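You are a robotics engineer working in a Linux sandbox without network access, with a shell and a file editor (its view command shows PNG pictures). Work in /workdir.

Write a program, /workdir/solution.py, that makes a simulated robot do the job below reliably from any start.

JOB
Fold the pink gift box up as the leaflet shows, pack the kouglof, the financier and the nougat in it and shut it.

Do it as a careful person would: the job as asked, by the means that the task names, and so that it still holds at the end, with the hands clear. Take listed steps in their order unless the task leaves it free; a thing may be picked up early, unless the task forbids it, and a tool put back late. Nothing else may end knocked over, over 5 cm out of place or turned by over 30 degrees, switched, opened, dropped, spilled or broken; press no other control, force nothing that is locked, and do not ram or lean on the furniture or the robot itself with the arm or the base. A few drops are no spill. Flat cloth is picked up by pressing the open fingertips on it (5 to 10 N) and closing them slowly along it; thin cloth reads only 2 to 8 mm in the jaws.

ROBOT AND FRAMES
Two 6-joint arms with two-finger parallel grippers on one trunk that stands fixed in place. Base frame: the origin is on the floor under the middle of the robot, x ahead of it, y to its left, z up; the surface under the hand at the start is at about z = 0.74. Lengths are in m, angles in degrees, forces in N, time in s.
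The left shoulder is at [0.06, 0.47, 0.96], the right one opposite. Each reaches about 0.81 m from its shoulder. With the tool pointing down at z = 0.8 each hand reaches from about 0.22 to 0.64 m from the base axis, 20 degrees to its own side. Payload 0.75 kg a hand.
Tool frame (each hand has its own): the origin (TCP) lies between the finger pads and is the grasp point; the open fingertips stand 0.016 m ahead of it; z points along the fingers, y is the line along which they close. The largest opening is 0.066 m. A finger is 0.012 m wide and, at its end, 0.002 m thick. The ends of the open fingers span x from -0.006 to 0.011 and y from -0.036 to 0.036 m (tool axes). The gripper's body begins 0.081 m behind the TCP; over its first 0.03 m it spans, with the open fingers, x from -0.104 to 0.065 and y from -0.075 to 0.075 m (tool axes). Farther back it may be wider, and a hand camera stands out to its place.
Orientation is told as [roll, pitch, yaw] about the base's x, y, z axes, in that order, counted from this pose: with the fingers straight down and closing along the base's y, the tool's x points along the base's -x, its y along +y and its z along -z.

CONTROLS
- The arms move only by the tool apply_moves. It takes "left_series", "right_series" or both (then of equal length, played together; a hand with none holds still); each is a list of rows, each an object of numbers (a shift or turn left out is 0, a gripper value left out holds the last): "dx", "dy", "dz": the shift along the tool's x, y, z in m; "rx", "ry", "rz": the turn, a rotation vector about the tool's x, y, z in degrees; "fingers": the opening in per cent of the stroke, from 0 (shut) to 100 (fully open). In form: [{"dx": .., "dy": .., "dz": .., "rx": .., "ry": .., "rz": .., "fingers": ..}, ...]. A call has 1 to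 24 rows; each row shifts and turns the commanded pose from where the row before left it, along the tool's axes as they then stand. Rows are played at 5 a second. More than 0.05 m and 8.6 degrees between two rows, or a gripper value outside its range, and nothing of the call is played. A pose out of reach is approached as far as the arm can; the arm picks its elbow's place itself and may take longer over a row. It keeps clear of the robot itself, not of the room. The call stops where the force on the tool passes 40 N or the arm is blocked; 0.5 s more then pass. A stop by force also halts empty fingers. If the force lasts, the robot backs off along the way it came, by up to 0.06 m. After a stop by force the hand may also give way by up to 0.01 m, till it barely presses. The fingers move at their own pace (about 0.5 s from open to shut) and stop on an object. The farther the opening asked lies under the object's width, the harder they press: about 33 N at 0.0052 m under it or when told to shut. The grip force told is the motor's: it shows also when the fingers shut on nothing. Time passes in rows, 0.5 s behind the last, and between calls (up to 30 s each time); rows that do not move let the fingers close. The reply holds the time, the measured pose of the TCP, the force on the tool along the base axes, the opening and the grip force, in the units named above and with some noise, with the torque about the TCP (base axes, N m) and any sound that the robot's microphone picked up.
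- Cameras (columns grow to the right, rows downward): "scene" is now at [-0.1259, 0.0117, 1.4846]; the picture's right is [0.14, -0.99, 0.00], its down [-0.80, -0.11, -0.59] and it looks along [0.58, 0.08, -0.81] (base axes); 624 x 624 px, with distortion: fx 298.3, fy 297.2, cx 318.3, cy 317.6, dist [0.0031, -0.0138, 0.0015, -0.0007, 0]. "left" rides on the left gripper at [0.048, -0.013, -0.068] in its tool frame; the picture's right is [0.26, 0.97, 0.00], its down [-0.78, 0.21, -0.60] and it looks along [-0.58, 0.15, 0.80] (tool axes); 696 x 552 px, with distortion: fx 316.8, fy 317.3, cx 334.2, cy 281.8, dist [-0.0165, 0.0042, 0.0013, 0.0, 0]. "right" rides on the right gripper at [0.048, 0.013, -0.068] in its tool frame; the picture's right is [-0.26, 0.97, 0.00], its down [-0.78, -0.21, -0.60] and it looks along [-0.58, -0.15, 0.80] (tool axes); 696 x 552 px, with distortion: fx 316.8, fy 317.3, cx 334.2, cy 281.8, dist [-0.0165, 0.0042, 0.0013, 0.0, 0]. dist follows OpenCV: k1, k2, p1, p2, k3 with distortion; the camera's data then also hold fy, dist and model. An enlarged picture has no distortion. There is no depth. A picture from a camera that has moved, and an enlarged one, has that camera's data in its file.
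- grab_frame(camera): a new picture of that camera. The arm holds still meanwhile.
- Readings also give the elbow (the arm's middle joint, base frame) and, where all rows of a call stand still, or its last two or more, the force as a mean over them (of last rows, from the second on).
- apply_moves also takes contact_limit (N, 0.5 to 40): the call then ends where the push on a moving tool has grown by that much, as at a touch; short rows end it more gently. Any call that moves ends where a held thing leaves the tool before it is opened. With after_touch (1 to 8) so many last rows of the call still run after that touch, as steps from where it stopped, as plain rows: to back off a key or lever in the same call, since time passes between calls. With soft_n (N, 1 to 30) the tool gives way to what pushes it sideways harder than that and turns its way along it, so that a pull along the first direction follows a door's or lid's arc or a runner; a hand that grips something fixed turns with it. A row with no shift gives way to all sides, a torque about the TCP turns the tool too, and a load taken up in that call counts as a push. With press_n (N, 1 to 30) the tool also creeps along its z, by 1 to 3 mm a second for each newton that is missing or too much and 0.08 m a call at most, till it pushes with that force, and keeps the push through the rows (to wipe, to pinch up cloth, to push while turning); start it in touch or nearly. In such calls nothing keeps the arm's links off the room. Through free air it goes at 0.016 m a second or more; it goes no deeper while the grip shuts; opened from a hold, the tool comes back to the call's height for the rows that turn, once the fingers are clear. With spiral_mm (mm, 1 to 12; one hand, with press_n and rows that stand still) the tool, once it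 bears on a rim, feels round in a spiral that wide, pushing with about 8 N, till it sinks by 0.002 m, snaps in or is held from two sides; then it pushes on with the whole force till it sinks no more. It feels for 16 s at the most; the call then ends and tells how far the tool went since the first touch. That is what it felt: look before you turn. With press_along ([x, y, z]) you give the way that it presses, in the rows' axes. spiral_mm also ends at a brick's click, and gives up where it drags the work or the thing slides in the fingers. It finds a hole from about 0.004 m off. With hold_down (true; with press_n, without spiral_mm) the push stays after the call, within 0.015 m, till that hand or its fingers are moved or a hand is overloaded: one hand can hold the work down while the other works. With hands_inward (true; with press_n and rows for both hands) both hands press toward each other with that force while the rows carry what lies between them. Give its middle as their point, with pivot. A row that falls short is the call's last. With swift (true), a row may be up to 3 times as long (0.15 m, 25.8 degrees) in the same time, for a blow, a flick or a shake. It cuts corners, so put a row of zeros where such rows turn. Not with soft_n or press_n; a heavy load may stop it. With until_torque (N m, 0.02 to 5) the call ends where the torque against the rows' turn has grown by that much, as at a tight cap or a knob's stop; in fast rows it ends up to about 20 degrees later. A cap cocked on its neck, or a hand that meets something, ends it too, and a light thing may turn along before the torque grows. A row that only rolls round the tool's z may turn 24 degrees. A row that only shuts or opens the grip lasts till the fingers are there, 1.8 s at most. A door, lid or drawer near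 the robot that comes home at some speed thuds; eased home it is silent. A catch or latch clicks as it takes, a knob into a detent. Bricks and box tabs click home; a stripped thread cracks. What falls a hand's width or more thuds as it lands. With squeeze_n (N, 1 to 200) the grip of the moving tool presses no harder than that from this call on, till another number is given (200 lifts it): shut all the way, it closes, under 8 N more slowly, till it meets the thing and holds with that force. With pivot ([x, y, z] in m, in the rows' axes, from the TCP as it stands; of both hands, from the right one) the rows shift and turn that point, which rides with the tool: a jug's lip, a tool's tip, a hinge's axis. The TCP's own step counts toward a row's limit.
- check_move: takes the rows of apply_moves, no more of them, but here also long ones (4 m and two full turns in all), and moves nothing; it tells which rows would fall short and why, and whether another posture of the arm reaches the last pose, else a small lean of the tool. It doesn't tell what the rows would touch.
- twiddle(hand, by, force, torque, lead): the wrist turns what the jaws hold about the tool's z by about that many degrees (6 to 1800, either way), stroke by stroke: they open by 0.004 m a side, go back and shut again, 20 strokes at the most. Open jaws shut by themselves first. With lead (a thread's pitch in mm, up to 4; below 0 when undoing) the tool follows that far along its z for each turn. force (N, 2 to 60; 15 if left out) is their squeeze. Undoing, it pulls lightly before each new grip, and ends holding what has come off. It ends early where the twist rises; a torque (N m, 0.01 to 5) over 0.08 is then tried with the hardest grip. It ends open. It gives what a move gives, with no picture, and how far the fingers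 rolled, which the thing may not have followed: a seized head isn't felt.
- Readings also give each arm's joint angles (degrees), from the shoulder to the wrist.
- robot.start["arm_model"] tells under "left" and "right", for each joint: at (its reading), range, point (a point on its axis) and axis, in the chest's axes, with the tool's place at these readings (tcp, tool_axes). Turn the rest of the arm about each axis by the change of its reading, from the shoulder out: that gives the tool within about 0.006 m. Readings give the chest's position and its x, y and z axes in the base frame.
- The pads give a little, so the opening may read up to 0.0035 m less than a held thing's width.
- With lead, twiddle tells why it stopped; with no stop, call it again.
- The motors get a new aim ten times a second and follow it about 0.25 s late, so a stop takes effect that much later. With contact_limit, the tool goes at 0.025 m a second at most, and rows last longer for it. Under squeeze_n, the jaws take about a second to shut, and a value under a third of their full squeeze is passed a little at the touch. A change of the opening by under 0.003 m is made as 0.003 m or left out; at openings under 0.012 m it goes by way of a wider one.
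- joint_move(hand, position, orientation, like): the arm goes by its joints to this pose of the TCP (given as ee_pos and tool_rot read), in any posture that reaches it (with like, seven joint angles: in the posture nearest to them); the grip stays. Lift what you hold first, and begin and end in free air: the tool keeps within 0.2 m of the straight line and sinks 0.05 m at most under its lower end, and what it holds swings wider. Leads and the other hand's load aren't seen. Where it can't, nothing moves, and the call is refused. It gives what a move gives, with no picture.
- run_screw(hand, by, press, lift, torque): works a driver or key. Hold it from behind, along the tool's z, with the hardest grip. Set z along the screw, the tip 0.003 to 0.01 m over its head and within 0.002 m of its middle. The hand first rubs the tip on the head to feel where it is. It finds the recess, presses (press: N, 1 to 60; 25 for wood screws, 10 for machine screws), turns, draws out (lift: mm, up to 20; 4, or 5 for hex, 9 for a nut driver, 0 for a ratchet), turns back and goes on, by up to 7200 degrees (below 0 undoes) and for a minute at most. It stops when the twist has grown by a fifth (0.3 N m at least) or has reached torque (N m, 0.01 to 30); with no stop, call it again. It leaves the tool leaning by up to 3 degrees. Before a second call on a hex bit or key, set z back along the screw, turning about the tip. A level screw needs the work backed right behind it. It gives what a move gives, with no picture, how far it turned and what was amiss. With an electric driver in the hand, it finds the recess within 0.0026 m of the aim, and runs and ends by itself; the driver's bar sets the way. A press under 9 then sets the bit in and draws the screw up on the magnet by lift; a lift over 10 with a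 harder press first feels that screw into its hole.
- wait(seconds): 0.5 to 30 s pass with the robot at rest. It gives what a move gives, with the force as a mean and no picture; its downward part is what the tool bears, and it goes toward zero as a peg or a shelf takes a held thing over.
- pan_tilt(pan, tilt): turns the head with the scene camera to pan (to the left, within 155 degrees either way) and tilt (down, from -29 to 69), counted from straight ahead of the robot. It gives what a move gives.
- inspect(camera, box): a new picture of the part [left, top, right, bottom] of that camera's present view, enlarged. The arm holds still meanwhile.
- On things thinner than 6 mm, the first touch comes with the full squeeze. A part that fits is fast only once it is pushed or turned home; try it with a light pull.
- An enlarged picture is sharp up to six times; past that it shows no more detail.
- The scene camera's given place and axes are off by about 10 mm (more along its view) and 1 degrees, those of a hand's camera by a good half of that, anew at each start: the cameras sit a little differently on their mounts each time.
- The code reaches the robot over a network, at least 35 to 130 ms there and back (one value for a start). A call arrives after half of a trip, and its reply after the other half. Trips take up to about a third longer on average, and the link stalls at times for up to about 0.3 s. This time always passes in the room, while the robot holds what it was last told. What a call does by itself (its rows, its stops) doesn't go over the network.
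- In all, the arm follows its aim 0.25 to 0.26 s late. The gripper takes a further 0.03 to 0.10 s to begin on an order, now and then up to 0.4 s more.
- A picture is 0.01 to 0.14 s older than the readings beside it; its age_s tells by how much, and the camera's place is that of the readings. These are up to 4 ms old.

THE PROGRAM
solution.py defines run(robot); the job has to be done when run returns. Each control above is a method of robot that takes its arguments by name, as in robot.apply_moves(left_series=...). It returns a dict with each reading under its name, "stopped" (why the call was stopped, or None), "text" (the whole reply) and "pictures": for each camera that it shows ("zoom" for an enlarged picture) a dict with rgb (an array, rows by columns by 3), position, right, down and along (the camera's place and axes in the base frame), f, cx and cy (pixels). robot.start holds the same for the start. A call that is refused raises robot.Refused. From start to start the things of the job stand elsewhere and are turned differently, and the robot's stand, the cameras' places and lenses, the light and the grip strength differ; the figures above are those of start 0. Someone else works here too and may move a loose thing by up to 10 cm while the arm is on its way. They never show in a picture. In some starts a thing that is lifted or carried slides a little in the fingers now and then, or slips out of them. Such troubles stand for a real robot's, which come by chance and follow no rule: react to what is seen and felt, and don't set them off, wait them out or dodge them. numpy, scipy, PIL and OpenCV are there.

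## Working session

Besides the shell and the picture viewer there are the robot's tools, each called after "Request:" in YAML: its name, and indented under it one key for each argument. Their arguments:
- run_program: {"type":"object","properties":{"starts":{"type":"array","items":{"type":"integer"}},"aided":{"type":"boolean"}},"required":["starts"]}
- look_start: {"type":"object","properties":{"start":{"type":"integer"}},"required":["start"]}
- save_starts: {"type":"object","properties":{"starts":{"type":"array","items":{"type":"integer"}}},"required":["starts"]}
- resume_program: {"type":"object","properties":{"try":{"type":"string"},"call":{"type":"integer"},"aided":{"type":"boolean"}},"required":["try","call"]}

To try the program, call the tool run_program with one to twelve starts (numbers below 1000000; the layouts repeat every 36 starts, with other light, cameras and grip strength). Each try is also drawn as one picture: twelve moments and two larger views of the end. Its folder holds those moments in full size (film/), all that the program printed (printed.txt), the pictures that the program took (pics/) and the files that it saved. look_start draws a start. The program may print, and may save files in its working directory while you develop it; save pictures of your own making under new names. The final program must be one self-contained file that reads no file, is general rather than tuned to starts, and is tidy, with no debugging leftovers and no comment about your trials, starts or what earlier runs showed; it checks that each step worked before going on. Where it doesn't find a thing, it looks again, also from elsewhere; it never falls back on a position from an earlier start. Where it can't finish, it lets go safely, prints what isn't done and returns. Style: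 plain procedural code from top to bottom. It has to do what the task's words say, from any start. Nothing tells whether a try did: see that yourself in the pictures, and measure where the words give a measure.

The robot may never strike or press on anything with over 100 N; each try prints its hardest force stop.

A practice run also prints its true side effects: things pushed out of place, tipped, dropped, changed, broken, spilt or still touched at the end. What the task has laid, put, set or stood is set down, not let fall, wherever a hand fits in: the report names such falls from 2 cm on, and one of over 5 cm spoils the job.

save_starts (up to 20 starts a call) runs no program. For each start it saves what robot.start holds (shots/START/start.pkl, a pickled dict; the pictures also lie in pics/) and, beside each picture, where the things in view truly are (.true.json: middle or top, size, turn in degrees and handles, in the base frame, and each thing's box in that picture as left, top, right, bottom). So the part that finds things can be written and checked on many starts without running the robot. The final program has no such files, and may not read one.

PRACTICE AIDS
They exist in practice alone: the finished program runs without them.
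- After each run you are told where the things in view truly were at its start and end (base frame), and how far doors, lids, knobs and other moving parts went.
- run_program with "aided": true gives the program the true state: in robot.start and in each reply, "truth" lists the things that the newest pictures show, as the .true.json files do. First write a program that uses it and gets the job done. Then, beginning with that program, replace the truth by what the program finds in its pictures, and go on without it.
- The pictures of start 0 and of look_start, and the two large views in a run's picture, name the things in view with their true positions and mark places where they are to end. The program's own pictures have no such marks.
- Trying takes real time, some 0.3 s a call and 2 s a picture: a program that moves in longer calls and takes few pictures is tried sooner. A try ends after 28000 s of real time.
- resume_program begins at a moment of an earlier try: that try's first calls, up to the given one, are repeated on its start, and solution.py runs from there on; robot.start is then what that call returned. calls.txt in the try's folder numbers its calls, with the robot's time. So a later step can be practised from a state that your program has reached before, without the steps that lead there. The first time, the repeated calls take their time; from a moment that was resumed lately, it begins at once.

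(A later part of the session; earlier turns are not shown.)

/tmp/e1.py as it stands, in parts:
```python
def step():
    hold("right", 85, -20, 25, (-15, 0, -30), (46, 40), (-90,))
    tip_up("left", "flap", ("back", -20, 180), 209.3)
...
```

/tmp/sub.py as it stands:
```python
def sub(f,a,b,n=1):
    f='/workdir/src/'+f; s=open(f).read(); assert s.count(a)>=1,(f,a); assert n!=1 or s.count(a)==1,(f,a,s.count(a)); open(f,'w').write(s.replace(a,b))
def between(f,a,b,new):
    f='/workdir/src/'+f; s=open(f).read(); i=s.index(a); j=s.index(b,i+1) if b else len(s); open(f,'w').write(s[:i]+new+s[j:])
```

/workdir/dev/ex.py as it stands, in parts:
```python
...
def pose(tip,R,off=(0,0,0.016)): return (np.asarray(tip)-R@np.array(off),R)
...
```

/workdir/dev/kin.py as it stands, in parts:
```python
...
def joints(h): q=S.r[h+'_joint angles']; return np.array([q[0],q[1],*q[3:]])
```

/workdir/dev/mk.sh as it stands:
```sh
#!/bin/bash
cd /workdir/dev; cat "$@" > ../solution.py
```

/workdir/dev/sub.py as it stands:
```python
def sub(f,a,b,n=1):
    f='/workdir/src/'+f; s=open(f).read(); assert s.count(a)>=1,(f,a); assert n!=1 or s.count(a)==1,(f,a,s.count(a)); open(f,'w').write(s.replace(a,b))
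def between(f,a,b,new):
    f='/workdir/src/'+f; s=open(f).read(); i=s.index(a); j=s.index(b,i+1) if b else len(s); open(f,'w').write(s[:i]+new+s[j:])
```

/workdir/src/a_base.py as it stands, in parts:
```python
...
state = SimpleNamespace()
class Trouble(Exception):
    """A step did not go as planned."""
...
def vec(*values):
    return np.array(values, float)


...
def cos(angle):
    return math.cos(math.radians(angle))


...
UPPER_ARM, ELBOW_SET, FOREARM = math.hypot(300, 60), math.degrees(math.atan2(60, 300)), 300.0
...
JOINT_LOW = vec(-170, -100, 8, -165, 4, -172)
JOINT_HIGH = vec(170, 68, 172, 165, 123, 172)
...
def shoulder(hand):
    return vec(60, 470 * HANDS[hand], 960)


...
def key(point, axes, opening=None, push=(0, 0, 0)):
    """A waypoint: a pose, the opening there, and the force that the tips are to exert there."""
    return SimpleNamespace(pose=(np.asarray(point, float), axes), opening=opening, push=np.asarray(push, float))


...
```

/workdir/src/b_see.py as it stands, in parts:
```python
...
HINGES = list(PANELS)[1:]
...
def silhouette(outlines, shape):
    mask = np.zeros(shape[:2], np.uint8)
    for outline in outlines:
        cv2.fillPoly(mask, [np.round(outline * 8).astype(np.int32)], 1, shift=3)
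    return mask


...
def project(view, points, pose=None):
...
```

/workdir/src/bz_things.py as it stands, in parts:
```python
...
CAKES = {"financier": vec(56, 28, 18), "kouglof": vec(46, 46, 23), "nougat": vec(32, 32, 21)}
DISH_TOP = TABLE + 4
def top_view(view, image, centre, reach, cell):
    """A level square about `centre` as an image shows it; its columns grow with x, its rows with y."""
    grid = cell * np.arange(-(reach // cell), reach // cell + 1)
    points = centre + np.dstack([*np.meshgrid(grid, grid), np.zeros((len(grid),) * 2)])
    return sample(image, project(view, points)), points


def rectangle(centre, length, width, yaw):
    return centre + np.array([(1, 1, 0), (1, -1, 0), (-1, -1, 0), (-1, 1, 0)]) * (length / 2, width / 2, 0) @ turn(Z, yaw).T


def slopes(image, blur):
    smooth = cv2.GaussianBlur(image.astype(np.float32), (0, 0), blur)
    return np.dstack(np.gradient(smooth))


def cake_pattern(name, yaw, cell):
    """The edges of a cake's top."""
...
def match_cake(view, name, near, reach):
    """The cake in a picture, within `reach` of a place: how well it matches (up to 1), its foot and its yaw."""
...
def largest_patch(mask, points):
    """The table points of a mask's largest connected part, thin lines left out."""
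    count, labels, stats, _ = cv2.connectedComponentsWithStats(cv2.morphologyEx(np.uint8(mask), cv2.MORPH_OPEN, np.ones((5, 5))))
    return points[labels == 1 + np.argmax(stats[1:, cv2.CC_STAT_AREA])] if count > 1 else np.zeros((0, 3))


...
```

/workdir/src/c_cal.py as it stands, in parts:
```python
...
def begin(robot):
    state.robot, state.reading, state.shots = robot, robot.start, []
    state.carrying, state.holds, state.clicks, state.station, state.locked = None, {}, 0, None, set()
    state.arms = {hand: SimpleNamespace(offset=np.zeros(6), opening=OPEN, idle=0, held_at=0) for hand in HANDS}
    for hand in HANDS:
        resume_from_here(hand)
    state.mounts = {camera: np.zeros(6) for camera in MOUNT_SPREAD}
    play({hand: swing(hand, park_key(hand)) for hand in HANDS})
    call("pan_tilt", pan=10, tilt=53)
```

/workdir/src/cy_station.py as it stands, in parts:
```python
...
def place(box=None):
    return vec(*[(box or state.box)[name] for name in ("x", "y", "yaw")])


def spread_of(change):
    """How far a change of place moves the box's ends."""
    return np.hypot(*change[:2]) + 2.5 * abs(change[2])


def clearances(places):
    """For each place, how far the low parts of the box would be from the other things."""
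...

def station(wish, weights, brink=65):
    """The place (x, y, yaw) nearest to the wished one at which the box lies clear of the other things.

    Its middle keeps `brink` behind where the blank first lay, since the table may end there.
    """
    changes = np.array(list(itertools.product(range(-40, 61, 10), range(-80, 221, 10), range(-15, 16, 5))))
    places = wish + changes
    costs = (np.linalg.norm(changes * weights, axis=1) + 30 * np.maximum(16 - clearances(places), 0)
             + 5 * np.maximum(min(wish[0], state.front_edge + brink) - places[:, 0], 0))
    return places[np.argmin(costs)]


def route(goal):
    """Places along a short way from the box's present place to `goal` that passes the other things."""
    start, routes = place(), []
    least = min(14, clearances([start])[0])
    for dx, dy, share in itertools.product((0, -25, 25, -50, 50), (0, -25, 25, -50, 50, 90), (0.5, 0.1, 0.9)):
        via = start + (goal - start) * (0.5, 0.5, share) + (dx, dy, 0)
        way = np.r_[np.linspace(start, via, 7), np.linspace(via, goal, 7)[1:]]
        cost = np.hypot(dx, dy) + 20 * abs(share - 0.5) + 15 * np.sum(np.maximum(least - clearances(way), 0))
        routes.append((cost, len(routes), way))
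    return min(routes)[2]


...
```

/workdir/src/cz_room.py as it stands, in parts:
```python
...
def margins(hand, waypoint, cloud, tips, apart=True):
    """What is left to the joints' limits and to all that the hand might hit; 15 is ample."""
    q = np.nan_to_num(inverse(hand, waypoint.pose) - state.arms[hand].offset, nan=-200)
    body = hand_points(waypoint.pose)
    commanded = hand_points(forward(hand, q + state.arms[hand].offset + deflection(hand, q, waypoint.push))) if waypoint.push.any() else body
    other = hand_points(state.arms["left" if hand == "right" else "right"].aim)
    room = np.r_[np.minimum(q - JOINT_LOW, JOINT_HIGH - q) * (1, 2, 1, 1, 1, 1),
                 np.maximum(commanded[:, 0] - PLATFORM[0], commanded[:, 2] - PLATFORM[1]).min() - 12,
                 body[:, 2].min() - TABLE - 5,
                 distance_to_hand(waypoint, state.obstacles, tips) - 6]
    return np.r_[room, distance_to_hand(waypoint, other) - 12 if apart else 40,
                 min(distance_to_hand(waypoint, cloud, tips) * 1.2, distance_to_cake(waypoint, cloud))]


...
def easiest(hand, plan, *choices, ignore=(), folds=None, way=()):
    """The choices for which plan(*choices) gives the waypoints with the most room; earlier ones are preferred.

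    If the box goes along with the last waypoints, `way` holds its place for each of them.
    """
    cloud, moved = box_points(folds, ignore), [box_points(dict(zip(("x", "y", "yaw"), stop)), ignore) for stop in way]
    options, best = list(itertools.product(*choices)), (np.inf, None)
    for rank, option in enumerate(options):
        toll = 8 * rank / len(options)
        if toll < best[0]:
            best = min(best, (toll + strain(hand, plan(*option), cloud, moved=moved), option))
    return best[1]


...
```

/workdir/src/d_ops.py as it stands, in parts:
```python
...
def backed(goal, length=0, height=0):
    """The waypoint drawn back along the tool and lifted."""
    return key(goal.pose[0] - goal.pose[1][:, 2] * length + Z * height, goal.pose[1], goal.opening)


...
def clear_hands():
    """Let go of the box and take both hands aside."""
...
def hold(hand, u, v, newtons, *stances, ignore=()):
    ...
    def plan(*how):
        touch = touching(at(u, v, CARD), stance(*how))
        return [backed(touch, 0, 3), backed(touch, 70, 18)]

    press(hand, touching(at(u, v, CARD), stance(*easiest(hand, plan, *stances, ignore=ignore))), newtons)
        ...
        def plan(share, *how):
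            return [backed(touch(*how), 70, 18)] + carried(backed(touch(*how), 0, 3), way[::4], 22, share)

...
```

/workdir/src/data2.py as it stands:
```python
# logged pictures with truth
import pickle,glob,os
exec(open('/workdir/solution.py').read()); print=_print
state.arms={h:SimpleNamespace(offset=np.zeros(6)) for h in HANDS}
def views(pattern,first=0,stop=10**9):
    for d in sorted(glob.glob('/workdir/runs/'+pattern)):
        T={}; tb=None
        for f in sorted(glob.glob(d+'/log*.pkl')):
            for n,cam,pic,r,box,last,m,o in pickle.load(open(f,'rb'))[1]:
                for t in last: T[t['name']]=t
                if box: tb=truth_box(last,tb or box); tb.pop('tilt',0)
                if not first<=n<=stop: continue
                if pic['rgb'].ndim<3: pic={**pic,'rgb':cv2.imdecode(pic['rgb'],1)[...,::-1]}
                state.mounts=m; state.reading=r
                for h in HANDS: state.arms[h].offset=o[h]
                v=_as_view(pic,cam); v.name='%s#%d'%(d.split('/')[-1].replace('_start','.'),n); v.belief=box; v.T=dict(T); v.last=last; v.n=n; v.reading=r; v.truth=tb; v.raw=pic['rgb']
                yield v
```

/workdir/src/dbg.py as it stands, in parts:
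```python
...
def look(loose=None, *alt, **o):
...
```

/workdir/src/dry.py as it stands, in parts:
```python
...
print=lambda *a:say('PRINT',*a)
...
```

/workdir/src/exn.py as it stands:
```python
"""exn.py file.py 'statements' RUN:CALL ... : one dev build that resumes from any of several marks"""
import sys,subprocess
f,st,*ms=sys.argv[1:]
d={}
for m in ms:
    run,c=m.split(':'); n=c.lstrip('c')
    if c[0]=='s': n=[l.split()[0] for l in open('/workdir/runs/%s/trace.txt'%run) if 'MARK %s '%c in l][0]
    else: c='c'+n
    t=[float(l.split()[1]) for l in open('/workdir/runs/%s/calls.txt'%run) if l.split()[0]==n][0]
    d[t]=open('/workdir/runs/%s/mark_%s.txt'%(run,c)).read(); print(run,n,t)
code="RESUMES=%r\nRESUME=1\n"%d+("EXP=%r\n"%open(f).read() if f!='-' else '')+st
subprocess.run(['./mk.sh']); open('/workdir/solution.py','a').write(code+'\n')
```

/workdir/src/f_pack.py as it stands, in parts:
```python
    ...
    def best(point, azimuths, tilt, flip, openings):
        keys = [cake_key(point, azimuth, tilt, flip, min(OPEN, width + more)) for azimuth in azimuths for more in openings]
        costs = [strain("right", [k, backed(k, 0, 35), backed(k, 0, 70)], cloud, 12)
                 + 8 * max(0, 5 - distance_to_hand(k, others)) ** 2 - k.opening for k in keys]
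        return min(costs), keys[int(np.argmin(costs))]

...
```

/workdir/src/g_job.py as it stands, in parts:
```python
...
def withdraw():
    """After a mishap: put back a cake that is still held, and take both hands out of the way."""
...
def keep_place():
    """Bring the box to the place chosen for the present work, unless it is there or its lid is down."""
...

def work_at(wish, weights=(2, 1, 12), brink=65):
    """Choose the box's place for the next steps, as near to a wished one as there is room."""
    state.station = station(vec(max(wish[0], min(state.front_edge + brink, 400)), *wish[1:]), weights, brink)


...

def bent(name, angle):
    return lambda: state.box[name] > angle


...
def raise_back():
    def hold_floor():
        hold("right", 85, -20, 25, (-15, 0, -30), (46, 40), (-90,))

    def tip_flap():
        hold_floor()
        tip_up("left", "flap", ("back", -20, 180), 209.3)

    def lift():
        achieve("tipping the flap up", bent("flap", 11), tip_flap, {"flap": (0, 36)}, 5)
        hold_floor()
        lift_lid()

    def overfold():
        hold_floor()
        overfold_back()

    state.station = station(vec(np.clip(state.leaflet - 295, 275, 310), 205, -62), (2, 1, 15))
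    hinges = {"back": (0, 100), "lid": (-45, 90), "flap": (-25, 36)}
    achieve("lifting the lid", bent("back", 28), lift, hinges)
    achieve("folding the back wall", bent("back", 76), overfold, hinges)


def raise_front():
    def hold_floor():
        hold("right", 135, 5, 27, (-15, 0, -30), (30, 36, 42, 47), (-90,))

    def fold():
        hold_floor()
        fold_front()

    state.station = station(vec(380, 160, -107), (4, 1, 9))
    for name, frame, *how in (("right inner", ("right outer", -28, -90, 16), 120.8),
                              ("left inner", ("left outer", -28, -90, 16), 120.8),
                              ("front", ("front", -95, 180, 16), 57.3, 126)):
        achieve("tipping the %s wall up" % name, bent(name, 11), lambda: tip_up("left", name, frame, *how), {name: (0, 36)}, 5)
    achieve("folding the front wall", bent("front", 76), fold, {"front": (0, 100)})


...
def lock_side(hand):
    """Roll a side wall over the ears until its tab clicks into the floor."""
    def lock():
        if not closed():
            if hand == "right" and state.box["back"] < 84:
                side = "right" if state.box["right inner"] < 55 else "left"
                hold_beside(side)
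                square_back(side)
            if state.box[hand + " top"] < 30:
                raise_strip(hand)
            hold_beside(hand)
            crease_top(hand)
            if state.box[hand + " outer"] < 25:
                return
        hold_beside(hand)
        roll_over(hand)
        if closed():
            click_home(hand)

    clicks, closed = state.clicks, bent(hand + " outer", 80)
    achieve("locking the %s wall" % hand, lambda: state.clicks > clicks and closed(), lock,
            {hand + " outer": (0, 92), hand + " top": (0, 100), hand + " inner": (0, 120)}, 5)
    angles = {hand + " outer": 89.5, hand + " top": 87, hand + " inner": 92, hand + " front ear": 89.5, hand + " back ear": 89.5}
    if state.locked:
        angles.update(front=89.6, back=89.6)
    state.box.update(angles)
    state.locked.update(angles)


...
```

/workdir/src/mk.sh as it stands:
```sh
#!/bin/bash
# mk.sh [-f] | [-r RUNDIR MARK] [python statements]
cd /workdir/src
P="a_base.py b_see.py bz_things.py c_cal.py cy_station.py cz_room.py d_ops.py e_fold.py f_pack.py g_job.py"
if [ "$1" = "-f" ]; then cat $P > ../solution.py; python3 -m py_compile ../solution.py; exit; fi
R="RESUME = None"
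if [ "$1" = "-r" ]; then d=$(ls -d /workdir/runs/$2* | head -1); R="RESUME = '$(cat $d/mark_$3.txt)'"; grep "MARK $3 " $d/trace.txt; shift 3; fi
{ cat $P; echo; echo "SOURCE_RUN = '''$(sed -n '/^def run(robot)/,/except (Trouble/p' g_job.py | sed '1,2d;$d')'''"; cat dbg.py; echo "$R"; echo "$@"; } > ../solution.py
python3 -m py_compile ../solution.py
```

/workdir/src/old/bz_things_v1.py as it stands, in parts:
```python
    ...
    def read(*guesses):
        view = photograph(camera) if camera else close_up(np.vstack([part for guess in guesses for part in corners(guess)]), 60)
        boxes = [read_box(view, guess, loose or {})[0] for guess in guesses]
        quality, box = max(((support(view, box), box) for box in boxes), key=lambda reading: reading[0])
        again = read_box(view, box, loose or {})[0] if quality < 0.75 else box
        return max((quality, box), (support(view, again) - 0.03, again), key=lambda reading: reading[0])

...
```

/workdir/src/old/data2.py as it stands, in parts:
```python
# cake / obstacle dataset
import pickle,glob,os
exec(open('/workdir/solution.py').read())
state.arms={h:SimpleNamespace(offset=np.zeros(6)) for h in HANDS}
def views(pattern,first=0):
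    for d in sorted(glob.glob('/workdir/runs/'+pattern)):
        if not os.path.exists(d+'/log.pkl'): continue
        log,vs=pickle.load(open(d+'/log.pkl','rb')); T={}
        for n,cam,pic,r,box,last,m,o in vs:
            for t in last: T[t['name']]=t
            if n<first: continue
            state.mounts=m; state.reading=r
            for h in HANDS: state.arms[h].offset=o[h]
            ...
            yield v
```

```bash
cd /workdir/src; cat > /tmp/c.py <<'EOF'
import os; os.chdir('/tmp')
exec(open('/workdir/src/data2.py').read())
vs=list(views('098_start12',624,640))
v=vs[0]; t=v.T['financier']; c=vec(t['centre'][0]*1000,t['centre'][1]*1000,DISH_TOP)
for name in CAKES:
    t=v.T[name]; c=vec(t['centre'][0]*1000,t['centre'][1]*1000,DISH_TOP)
    for vv in vs[:2]:
        k=match_cake(vv,name,match_cake(vv,name,c,110).foot,8); print(name,vv.name,'%.2f'%k.quality,k.foot-c,k.yaw,t['yaw'])
t=v.T['financier']; c=vec(t['centre'][0]*1000,t['centre'][1]*1000,DISH_TOP)
rgb,_=top_view(v,v.rgb,c+18*Z,125,0.5)
red,green,blue=np.moveaxis(np.log(rgb+25),-1,0); g=green-red
cv2.imwrite('/tmp/o.png',np.hstack([rgb[...,::-1],np.dstack([np.clip(128+(g-np.median(g))*500,0,255)]*3)]).astype('u1'))
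EOF
python3 /tmp/c.py; cat dry.py dry20.sh; grep -h " cake " ../runs/0[89][89]_start*/trace.txt | awk '{a[$3]=a[$3]" "$5} END{for(k in a) print k,a[k]}'
```

```text
financier 098.12#630 0.76 [-10.   6.   0.] 9 7.0
financier 098.12#631 0.76 [-10.   6.   0.] 9 7.0
kouglof 098.12#630 0.81 [-9.  6.  0.] 0 7.0
kouglof 098.12#631 0.81 [-9.  6.  0.] 0 7.0
nougat 098.12#630 0.94 [-9.  4.  0.] 6 7.0
nougat 098.12#631 0.94 [-8.  4.  0.] 6 7.0
# kinematic dry run of ../solution.py over layouts.  usage: dry.py "starts"
import sys,os,json,glob
os.chdir('/tmp'); exec(open('/workdir/solution.py').read())
def layout(s):
    T={}
    for f in glob.glob('/workdir/shots/%d/pics/*.true.json'%s):
        for t in json.load(open(f))['things']: T[t['name']]=t
    return T
SLATE={0:(435,670),1:(485,470),2:(435,450),3:(485,620),4:(435,520),5:(535,520),6:(435,490),7:(385,520),8:(535,550),9:(435,620),10:(385,520),11:(485,620),12:(435,520),13:(535,670),14:(435,570),15:(435,620),16:(485,670),17:(385,520),18:(435,670),19:(435,670)}
def fplay(paths,**o):
    for h,rows in paths.items():
        for r in rows:
            if not reachable(h,r.pose): raise Trouble('%s unreachable %s in %s q %s'%(h,np.round(r.pose[0]),D.stack,np.round(inverse(h,r.pose))))
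        a=state.arms[h]; a.aim,a.push,a.opening=r.pose,r.push,r.opening
        if D.stack and _inspect.stack(0)[2].function=='move':
            m=np.min([margins(h,k,np.zeros((1,3)),22,False) for k in rows[::2]],axis=0); bad=' '.join('%s %.0f'%(n,v) for n,v in zip(MN,m) if v<1 and n!='table')
            if bad: say('    move',h[0],_inspect.stack(0)[3].function,bad)
_play=fplay; nop=lambda *a,**k:None
actual=lambda h:state.arms[h].aim; force=lambda h:-state.arms[h].push; anchor=settle=insist=look=_rest=nop; D.dry=True
gap=lambda h:{'pack':50}.get(D.stack[-1] if D.stack else '',3)
def lean(h,n,drop=0): move(h,key(state.arms[h].aim[0]-Z*drop,state.arms[h].aim[1],None,Z*(2-n)))
def level(h,w,r): arrive(h,w((r,8),86,OPEN,1)); return 87,0
_sc=scoop
def scoop(*a):
    global gap
    g=gap; gap=lambda h:60
    try:_sc(*a)
    finally: gap=g
_look=look
_ch=click_home
def click_home(h): _ch(h); state.clicks+=1
def look_at_lid(): clear_hands(); state.box.update(lid=88,flap=90)
def begin(r): state.arms={h:SimpleNamespace(offset=np.zeros(6),aim=park_key(h).pose,opening=OPEN,push=np.zeros(3),idle=0,held_at=0) for h in HANDS}; state.holds={}; state.carrying=False; state.reading={}; state.clicks=0; state.station=None; state.locked=set()
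def calibrate(h):
    if h=='left': b=T['pink gift box']; state.box=flat_box(b['centre'][0]*1000,b['centre'][1]*1000,b['yaw'])
    survey_poses(h,8)
def survey_table():
    f=T['financier']; c=vec(*f['centre'][:2],0)*1000+Z*745; sx,sy=SLATE[S]
    state.dish=np.r_[filled(c,118,270,f['yaw']),filled(c+20*Z,64,216,f['yaw'])]; state.leaflet=sx+190
    state.fixtures=np.r_[filled(vec(sx,sy-52,745),310,84,0),[(state.leaflet+.2*z,y,TABLE+z) for y in range(sy-680,sy-200,15) for z in range(0,281,20)]]; state.obstacles=np.r_[state.fixtures,state.dish]
def find_cake(n):
    return state.cakes.setdefault(n,SimpleNamespace(foot=vec(*T[n]['centre'][:2],0)*1000+Z*DISH_TOP,yaw=T[n]['yaw']))
def hover_over(n):
    a,b=plan_cake(n); c=box_points(); note('right','take tilt %.0f'%np.degrees(np.arccos(-a.pose[1][2,2])),[a],c,12,5); note('right','give',[b],c,12,3); travel('right',backed(a,0,50)); return a,b
print=lambda *a:say('PRINT',*a)
for S in eval(sys.argv[1]):
    T=layout(S)
    if 'slate platter' in T: SLATE[S]=tuple(int(round(x*1000)) for x in T['slate platter']['centre'][:2])
    D.lines=[]; D.stack=[]; t0=time.time(); run(None); out=[]; op=''
    for l in D.lines:
        l=' '.join(l.split()[1:]); w=l.split()[0]
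        if w in('slide','carry'): out.append(w[0]+l[l.index('['):].replace('.','').replace(' ',',')); op=w
        elif w in('plan','move') or w=='PRINT' and 'END' not in l:
            x='%s:%s'%(op,l.replace('plan ','') if os.environ.get('V') or w!='plan' else l.split()[1]+('T' if 'travel' in l else '')+l.split('|')[1])
            if x not in out: out.append(x)
        elif w not in('pressed','grip','==','PRINT'): op=l.replace('left','l').replace('right','r').replace(' ','.')
    _print(S,*out,'(%.0fs)'%(time.time()-t0),sep=' ; ',flush=True)
#!/bin/bash
cd /workdir/src; export OMP_NUM_THREADS=1 OPENBLAS_NUM_THREADS=1
(python3 dry.py "range(0,20,2)" > /tmp/d0.txt &  python3 dry.py "range(1,20,2)" > /tmp/d1.txt; wait); sort -n /tmp/d0.txt /tmp/d1.txt | sed 's/ c\[[^;]*;//g' | cut -c1-${1:-300}
kouglof  0.77 0.77 0.72 0.78 0.70 0.79 0.72 0.74 0.68 0.81 0.71 0.79 0.75 0.77 0.80 0.79 0.70 0.79 0.73 0.82 0.70 0.74 0.70 0.79 0.71
financier  0.91 0.92 0.98 0.92 0.97 0.95 0.96 0.92 0.98 0.94 0.95 0.93 0.97 0.95 0.93 0.97 0.98 0.82 0.98 0.92 0.96 0.94 0.95 0.93 0.98
While  the
nougat  0.96 0.97 0.97 0.95 0.96 0.97 0.97 0.97 0.96 0.95 0.96 0.94 0.97 0.97 0.97 0.97 0.97 0.96 0.97 0.94 0.97 0.97 0.96 0.95 0.97
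```

View /tmp/o.png

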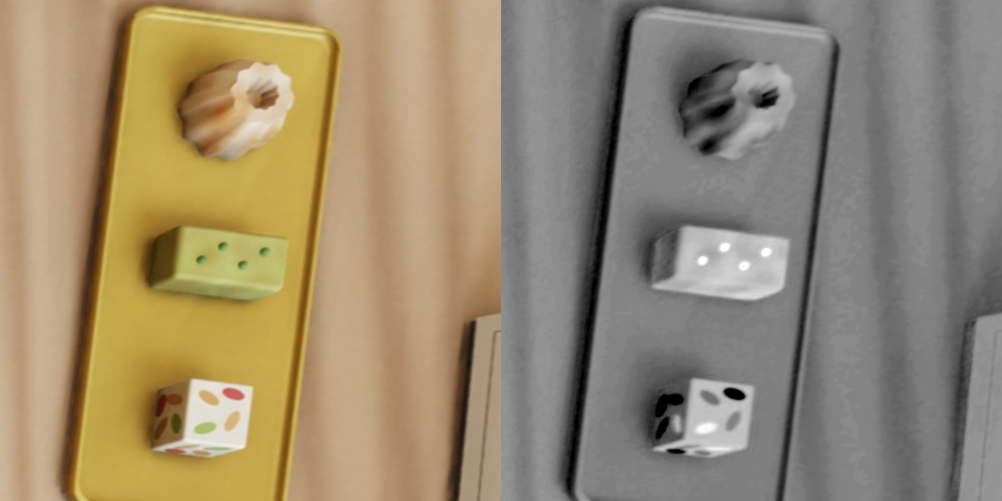

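```bash
cd /workdir/src; python3 - <<'EOF'
exec(open('/tmp/sub.py').read())
between('bz_things.py','def cake_pattern(','def largest_patch(','''def cake_pattern(name, yaw, cell, slant):
    """The edges of a cake's top; for the financier, whose sides look like its top, also those of its foot, shifted by `slant`."""
    half = int(44 / cell)
    if name == "kouglof":
        radius = cell * np.hypot(*np.mgrid[-half:half + 1, -half:half + 1])
        shape = np.interp(radius, (5, 8, 15, 21), (-1.5, 1, 1, 0))
    else:
        top = rectangle(0, *(CAKES[name][:2] - 1), yaw)[:, :2]
        outline = cv2.convexHull(np.float32(np.r_[top, top + slant[:2] * (name == "financier")]))[:, 0]
        shape = silhouette([outline / cell + half], (2 * half + 1,) * 2)
    edges = slopes(shape, 1)
    return edges / np.linalg.norm(edges, axis=2).sum()


def match_cake(view, name, near, reach):
    """The cake in a picture, within `reach` of a place: how well it matches (up to 1), its foot and its yaw."""
    height, cell, sight = CAKES[name][2], 1 if reach < 60 else 2, view.pose[0] - near
    rgb, points = top_view(view, view.rgb, near + Z * height, reach + 44, cell)
    red, green, blue = np.moveaxis(np.log(rgb + 25), -1, 0)
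    edges = slopes(4 * (green - red) if name == "financier" else np.minimum(green, blue), 1.2 / cell) / cell
    edges /= np.maximum(np.linalg.norm(edges, axis=2, keepdims=True), 0.025)
    found, half = [], int(44 / cell)
    for yaw in range(0, {"financier": 180, "kouglof": 1, "nougat": 90}[name], 3 * cell):
        pattern = cake_pattern(name, yaw, cell, np.clip(0.9 * height * sight / sight[2], -14, 14))
        _, best, _, (i, j) = cv2.minMaxLoc(cv2.matchTemplate(edges, pattern, cv2.TM_CCORR))
        found.append(SimpleNamespace(quality=best, foot=points[j + half, i + half] - Z * height, yaw=yaw))
    return max(found, key=lambda cake: cake.quality)


''')
EOF
./mk.sh; cat > ../dev/cakes.py <<'EOF'
import os,collections; os.chdir('/tmp')
exec(open('/workdir/src/data2.py').read())
R=collections.defaultdict(list)
for d in sorted(glob.glob('/workdir/runs/089_*')+glob.glob('/workdir/runs/098_*')):
    tr=open(d+'/trace.txt').read().split('\n'); a=[int(l.split()[0]) for l in tr if '== 14' in l]; b=[int(l.split()[0]) for l in tr if '== 15' in l or 'NOT DONE' in l]
    if not a: continue
    seen=set()
    for v in views(d.split('/')[-1],a[0],b[0]):
        for t in v.last:
            name=t['name']
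            if name not in CAKES or t['centre'][2]>0.76: continue
            c=vec(t['centre'][0]*1000,t['centre'][1]*1000,DISH_TOP); px=project(v,c[None])[0]; H,W=v.rgb.shape[:2]
            k=(name,v.camera if hasattr(v,'camera') else '',tuple(np.round(c/5)),tuple(np.round(v.pose[0]/10)))
            if k in seen or not(50<px[0]<W-50 and 50<px[1]<H-50): continue
            seen.add(k); cam='head' if v.pose[0][2]>1300 else 'hand'
            m=match_cake(v,name,match_cake(v,name,c,14).foot,8); R[name,cam,'true'].append(m.quality); R[name,cam,'err'].append(np.linalg.norm(m.foot-c-(4,2,0)*(np.array(cam)=='x') if 0 else m.foot-c)/100)
            for dx,dy in((70,0),(-70,0),(0,70),(0,-70),(70,70),(-70,-70),(70,-70),(-70,70)):
                f=match_cake(v,name,match_cake(v,name,c+(1.4*dx,1.4*dy,0),62).foot,8)
                if np.linalg.norm(f.foot-c)>25: R[name,cam,'false'].append(f.quality)
for k in sorted(R): print(*k,len(R[k]),*['%.2f'%x for x in np.percentile(R[k],(0,5,15,50,95,99,100))])
EOF
time python3 ../dev/cakes.py
```

```text
financier hand err 14 0.01 0.02 0.03 0.05 0.12 0.13 0.13
financier hand false 112 0.28 0.31 0.37 0.50 0.67 0.70 0.73
financier hand true 14 0.43 0.45 0.51 0.65 0.73 0.73 0.73
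financier head err 27 0.01 0.02 0.02 0.03 0.09 0.09 0.09
financier head false 216 0.34 0.37 0.41 0.51 0.63 0.69 0.71
financier head true 27 0.45 0.53 0.67 0.83 0.97 0.97 0.97
kouglof hand err 27 0.01 0.02 0.02 0.04 0.09 0.17 0.19
kouglof hand false 216 0.00 0.19 0.29 0.36 0.47 0.51 0.53
kouglof hand true 27 0.26 0.28 0.50 0.77 0.82 0.85 0.85
kouglof head err 26 0.01 0.01 0.02 0.05 0.11 0.16 0.18
kouglof head false 208 0.17 0.22 0.25 0.33 0.47 0.55 0.58
kouglof head true 26 0.52 0.59 0.62 0.73 0.81 0.82 0.82
nougat hand err 33 0.00 0.01 0.01 0.05 0.14 0.22 0.23
nougat hand false 264 0.00 0.30 0.45 0.56 0.78 0.81 0.82
nougat hand true 33 0.22 0.47 0.56 0.90 0.97 0.98 0.98
nougat head err 24 0.00 0.01 0.02 0.05 0.10 0.10 0.11
nougat head false 192 0.39 0.46 0.50 0.59 0.76 0.79 0.80
nougat head true 24 0.94 0.94 0.94 0.97 0.97 0.97 0.97
real	1m31.216s
user	1m30.669s
sys	0m0.283s
```

```bash
cd /workdir/src; python3 - <<'EOF'
exec(open('/tmp/sub.py').read())
sub('bz_things.py','''    for yaw in range(0, {"financier": 180, "kouglof": 1, "nougat": 90}[name], 3 * cell):
        pattern = cake_pattern(name, yaw, cell, np.clip(0.9 * height * sight / sight[2], -14, 14))
        _, best, _, (i, j) = cv2.minMaxLoc(cv2.matchTemplate(edges, pattern, cv2.TM_CCORR))
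''','''    slants = [0 * sight] + [np.clip(0.9 * height * sight / sight[2], -14, 14)] * (name == "financier")
    for yaw, slant in itertools.product(range(0, {"financier": 180, "kouglof": 1, "nougat": 90}[name], 3 * cell), slants):
        _, best, _, (i, j) = cv2.minMaxLoc(cv2.matchTemplate(edges, cake_pattern(name, yaw, cell, slant), cv2.TM_CCORR))
''')
sub('bz_things.py','''top + slant[:2] * (name == "financier")]''','''top + slant[:2]]''')
sub('bz_things.py','''The edges of a cake's top; for the financier, whose sides look like its top, also those of its foot, shifted by `slant`.''','''The outline of a cake's top, and of its sides if its foot shows shifted by `slant`.''')
EOF
./mk.sh; sed -i "s/for k in sorted(R): print/for k in sorted(R):\n  if k[2]=='true': print(*k,*['%.2f'%x for x in sorted(R[k])])\n  elif k[2]=='false': print/" ../dev/cakes.py; python3 ../dev/cakes.py
```

```text
financier hand false 112 0.30 0.34 0.40 0.54 0.67 0.70 0.73
financier hand true 0.52 0.76 0.81 0.82 0.83 0.84 0.84 0.85 0.85 0.87 0.88 0.89 0.89 0.90
financier head false 216 0.39 0.43 0.45 0.58 0.70 0.73 0.74
financier head true 0.79 0.83 0.92 0.92 0.92 0.93 0.93 0.93 0.93 0.93 0.94 0.94 0.95 0.96 0.96 0.97 0.97 0.97 0.97 0.97 0.97 0.97 0.97 0.98 0.98 0.98 0.98
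kouglof hand false 216 0.00 0.19 0.29 0.36 0.47 0.51 0.53
kouglof hand true 0.26 0.27 0.31 0.43 0.51 0.54 0.64 0.65 0.69 0.69 0.74 0.75 0.76 0.77 0.77 0.79 0.79 0.79 0.80 0.80 0.80 0.81 0.82 0.82 0.82 0.82 0.85
kouglof head false 208 0.17 0.22 0.25 0.33 0.47 0.55 0.58
kouglof head true 0.52 0.59 0.59 0.61 0.62 0.62 0.64 0.64 0.64 0.66 0.66 0.69 0.72 0.74 0.74 0.77 0.77 0.78 0.78 0.79 0.79 0.80 0.80 0.81 0.81 0.82
nougat hand false 264 0.00 0.30 0.45 0.56 0.78 0.81 0.82
nougat hand true 0.22 0.44 0.49 0.51 0.52 0.57 0.64 0.69 0.71 0.75 0.79 0.83 0.83 0.84 0.85 0.85 0.90 0.92 0.93 0.94 0.94 0.95 0.95 0.95 0.95 0.95 0.96 0.96 0.96 0.97 0.97 0.97 0.98
nougat head false 192 0.39 0.46 0.50 0.59 0.76 0.79 0.80
nougat head true 0.94 0.94 0.94 0.94 0.95 0.95 0.96 0.96 0.96 0.96 0.96 0.97 0.97 0.97 0.97 0.97 0.97 0.97 0.97 0.97 0.97 0.97 0.97 0.97
```

```bash
cd /workdir/src; python3 - <<'EOF'
exec(open('/tmp/sub.py').read())
# elbow slack in mm
sub('cz_room.py','''    room = np.r_[np.minimum(q - JOINT_LOW, JOINT_HIGH - q) * (1, 2, 1, 1, 1, 1),
''','''    joints = np.minimum(q - JOINT_LOW, JOINT_HIGH - q) * (1, 2, 1, 1, 1, 1)
    joints[2] = min(joints[2], (UPPER_ARM + FOREARM) * (1 - cos((q[2] - ELBOW_SET) / 2)))
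    room = np.r_[joints,
''')
sub('d_ops.py','''        return [backed(touch, 0, 3), backed(touch, 70, 18)]
''','''        return [key(*backed(touch, 0, 3).pose, 0, -Z * newtons), backed(touch, 70, 18)]
''')
# stations
between('cy_station.py','def station(','def route(','''def station(wish, weights, brink=65, reach=np.inf):
    """The place (x, y, yaw) nearest to the wished one at which the box lies clear of the other things.

    Its middle keeps `brink` behind where the blank first lay, since the table may end there, and its
    right back corner keeps within `reach` of the right shoulder.  Places where a step has failed are avoided.
    """
    changes = np.array(list(itertools.product(range(-50, 61, 10), range(-80, 221, 10), range(-15, 16, 5))))
    places = wish + changes
    corner = (135 + 90j) * np.exp(1j * np.radians(places[:, 2])) + (places - shoulder("right")) @ (1, 1j, 0)
    costs = (np.linalg.norm(changes * weights, axis=1) + 30 * np.maximum(16 - clearances(places), 0)
             + 5 * np.maximum(min(wish[0], state.front_edge + brink) - places[:, 0], 0) + 6 * np.maximum(abs(corner) - reach, 0))
    for failed in state.bad_places:
        costs += 150 * (spread_of((places - failed).T) < 45)
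    return places[np.argmin(costs)]


''')
between('g_job.py','def work_at(','def bent(','''def work_at(wish, weights=(2, 1, 12), brink=65, reach=660):
    """Choose the box's place for the next steps, as near to a wished one as there is room."""
    state.wish, state.bad_places = (vec(max(wish[0], min(state.front_edge + brink, 400)), *wish[1:]), weights, brink, reach), []
    state.station = station(*state.wish)


def achieve(what, done, step, hinges=None, tries=4, recheck=None):
    """Repeat a step until its result shows, with other stances and at last at another place.

    `hinges` gives the ranges of those that a mishap may leave anywhere.
    """
    for left in range(tries, 0, -1):
        if done():
            return
        if left == 2 and state.wish:
            state.bad_places.append(place())
            state.station = station(*state.wish)
        try:
            state.choices = []
            keep_place()
            step()
            if done():
                return
            clear_hands()
        except (Trouble, state.robot.Refused) as trouble:
            print("While %s: %s." % (what, trouble))
            state.bad_choices += state.choices[-1:]
            withdraw()
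        look(hinges, suspects=HINGES)
        if recheck:
            recheck()
    if not done():
        raise Trouble(what + " did not work")


''')
sub('g_job.py','''    state.station = station(vec(np.clip(state.leaflet - 295, 275, 310), 205, -62), (2, 1, 15))
''','''    work_at((np.clip(state.leaflet - 295, 275, 310), 205, -62), (2, 1, 15), 0, np.inf)
''')
sub('g_job.py','''    state.station = station(vec(380, 160, -107), (4, 1, 9))
''','''    work_at((380, 160, -107), (4, 1, 9), reach=680)
''')
sub('g_job.py','''(0, 36)}, 5)''','''(0, 36)}, 6)''',2)
sub('g_job.py','''(0, 120)}, 5)''','''(0, 120)}, 6)''')
sub('cz_room.py','''        toll = 8 * rank / len(options)
''','''        toll = 8 * rank / len(options) + 40 * ((plan.__code__, option) in state.bad_choices)
''')
sub('cz_room.py','''    return best[1]
''','''    state.choices.append((plan.__code__, best[1]))
    return best[1]
''')
sub('c_cal.py','''    state.carrying, state.holds, state.clicks, state.station, state.locked = None, {}, 0, None, set()
''','''    state.carrying, state.holds, state.clicks, state.locked = None, {}, 0, set()
    state.wish, state.station, state.bad_places, state.choices, state.bad_choices = None, None, [], [], []
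''')
EOF
grep -n "def spread_of" -A3 cy_station.py; grep -n "def photograph" -A22 b_see.py; grep -n "def close_up" -A16 b_see.py
```

```text
9:def spread_of(change):
10-    """How far a change of place moves the box's ends."""
11-    return np.hypot(*change[:2]) + 2.5 * abs(change[2])
12-
178:def photograph(camera):
179-    return as_view(call("grab_frame", camera=camera)["pictures"][camera], camera)
180-
181-
182-def close_up(points, margin=25):
183-    """An enlarged picture of the head camera that holds these points."""
184-    pixels = project(state.overview, np.asarray(points))
185-    low, high = pixels.min(0), pixels.max(0)
186-    size = state.overview.rgb.shape[0]
187-    half = int(min(max(52, (high - low).max() / 2 + margin / 3), size / 2 - 1))
188-    u, v = np.clip((low + high) / 2, half, size - half).astype(int).tolist()
189-    reply = call("inspect", camera="scene", box=[u - half, v - half, u + half, v + half])
190-    return as_view(reply["pictures"]["zoom"], "scene")
191-
192-
193-def search(view, box, reach, turns, cell=4.0):
194-    """The shift and turn on the table that lay the box's silhouette best on the pink in a picture."""
195-    eye, size = view.pose[0], int(310 / cell)
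196-    span = int(reach / cell) + size
197-    grid = np.arange(-span, span + 1) * cell
198-    gx, gy = np.meshgrid(box["x"] + grid, box["y"] + grid)
199-    pixels = project(view, np.dstack([gx, gy, np.full_like(gx, TABLE + CARD)]))
200-    score = sample(2 * view.colours[..., 0] + view.colours[..., 1] - 1, pixels)
182:def close_up(points, margin=25):
183-    """An enlarged picture of the head camera that holds these points."""
184-    pixels = project(state.overview, np.asarray(points))
185-    low, high = pixels.min(0), pixels.max(0)
186-    size = state.overview.rgb.shape[0]
187-    half = int(min(max(52, (high - low).max() / 2 + margin / 3), size / 2 - 1))
188-    u, v = np.clip((low + high) / 2, half, size - half).astype(int).tolist()
189-    reply = call("inspect", camera="scene", box=[u - half, v - half, u + half, v + half])
190-    return as_view(reply["pictures"]["zoom"], "scene")
191-
192-
193-def search(view, box, reach, turns, cell=4.0):
194-    """The shift and turn on the table that lay the box's silhouette best on the pink in a picture."""
195-    eye, size = view.pose[0], int(310 / cell)
196-    span = int(reach / cell) + size
197-    grid = np.arange(-span, span + 1) * cell
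198-    gx, gy = np.meshgrid(box["x"] + grid, box["y"] + grid)
```

```bash
cd /workdir; ls; wc -l src/*.py; cat mk.sh; cat exn.py
```

```text
__pycache__
dev
pics
runs
shots
solution.py
src
start0
   323 src/a_base.py
   394 src/b_see.py
   135 src/bz_things.py
   117 src/c_cal.py
    36 src/chk.py
    63 src/cy_station.py
   115 src/cz_room.py
   180 src/d_ops.py
    16 src/data.py
    17 src/data2.py
   137 src/dbg.py
    57 src/dry.py
   375 src/e_fold.py
    12 src/exn.py
   205 src/f_pack.py
   255 src/g_job.py
    22 src/lay.py
     4 src/off.py
    16 src/remark.py
    23 src/smap.py
    11 src/v1.py
    13 src/vw.py
  2526 totalcat: mk.sh: No such file or directory
cat: exn.py: No such file or directory
```

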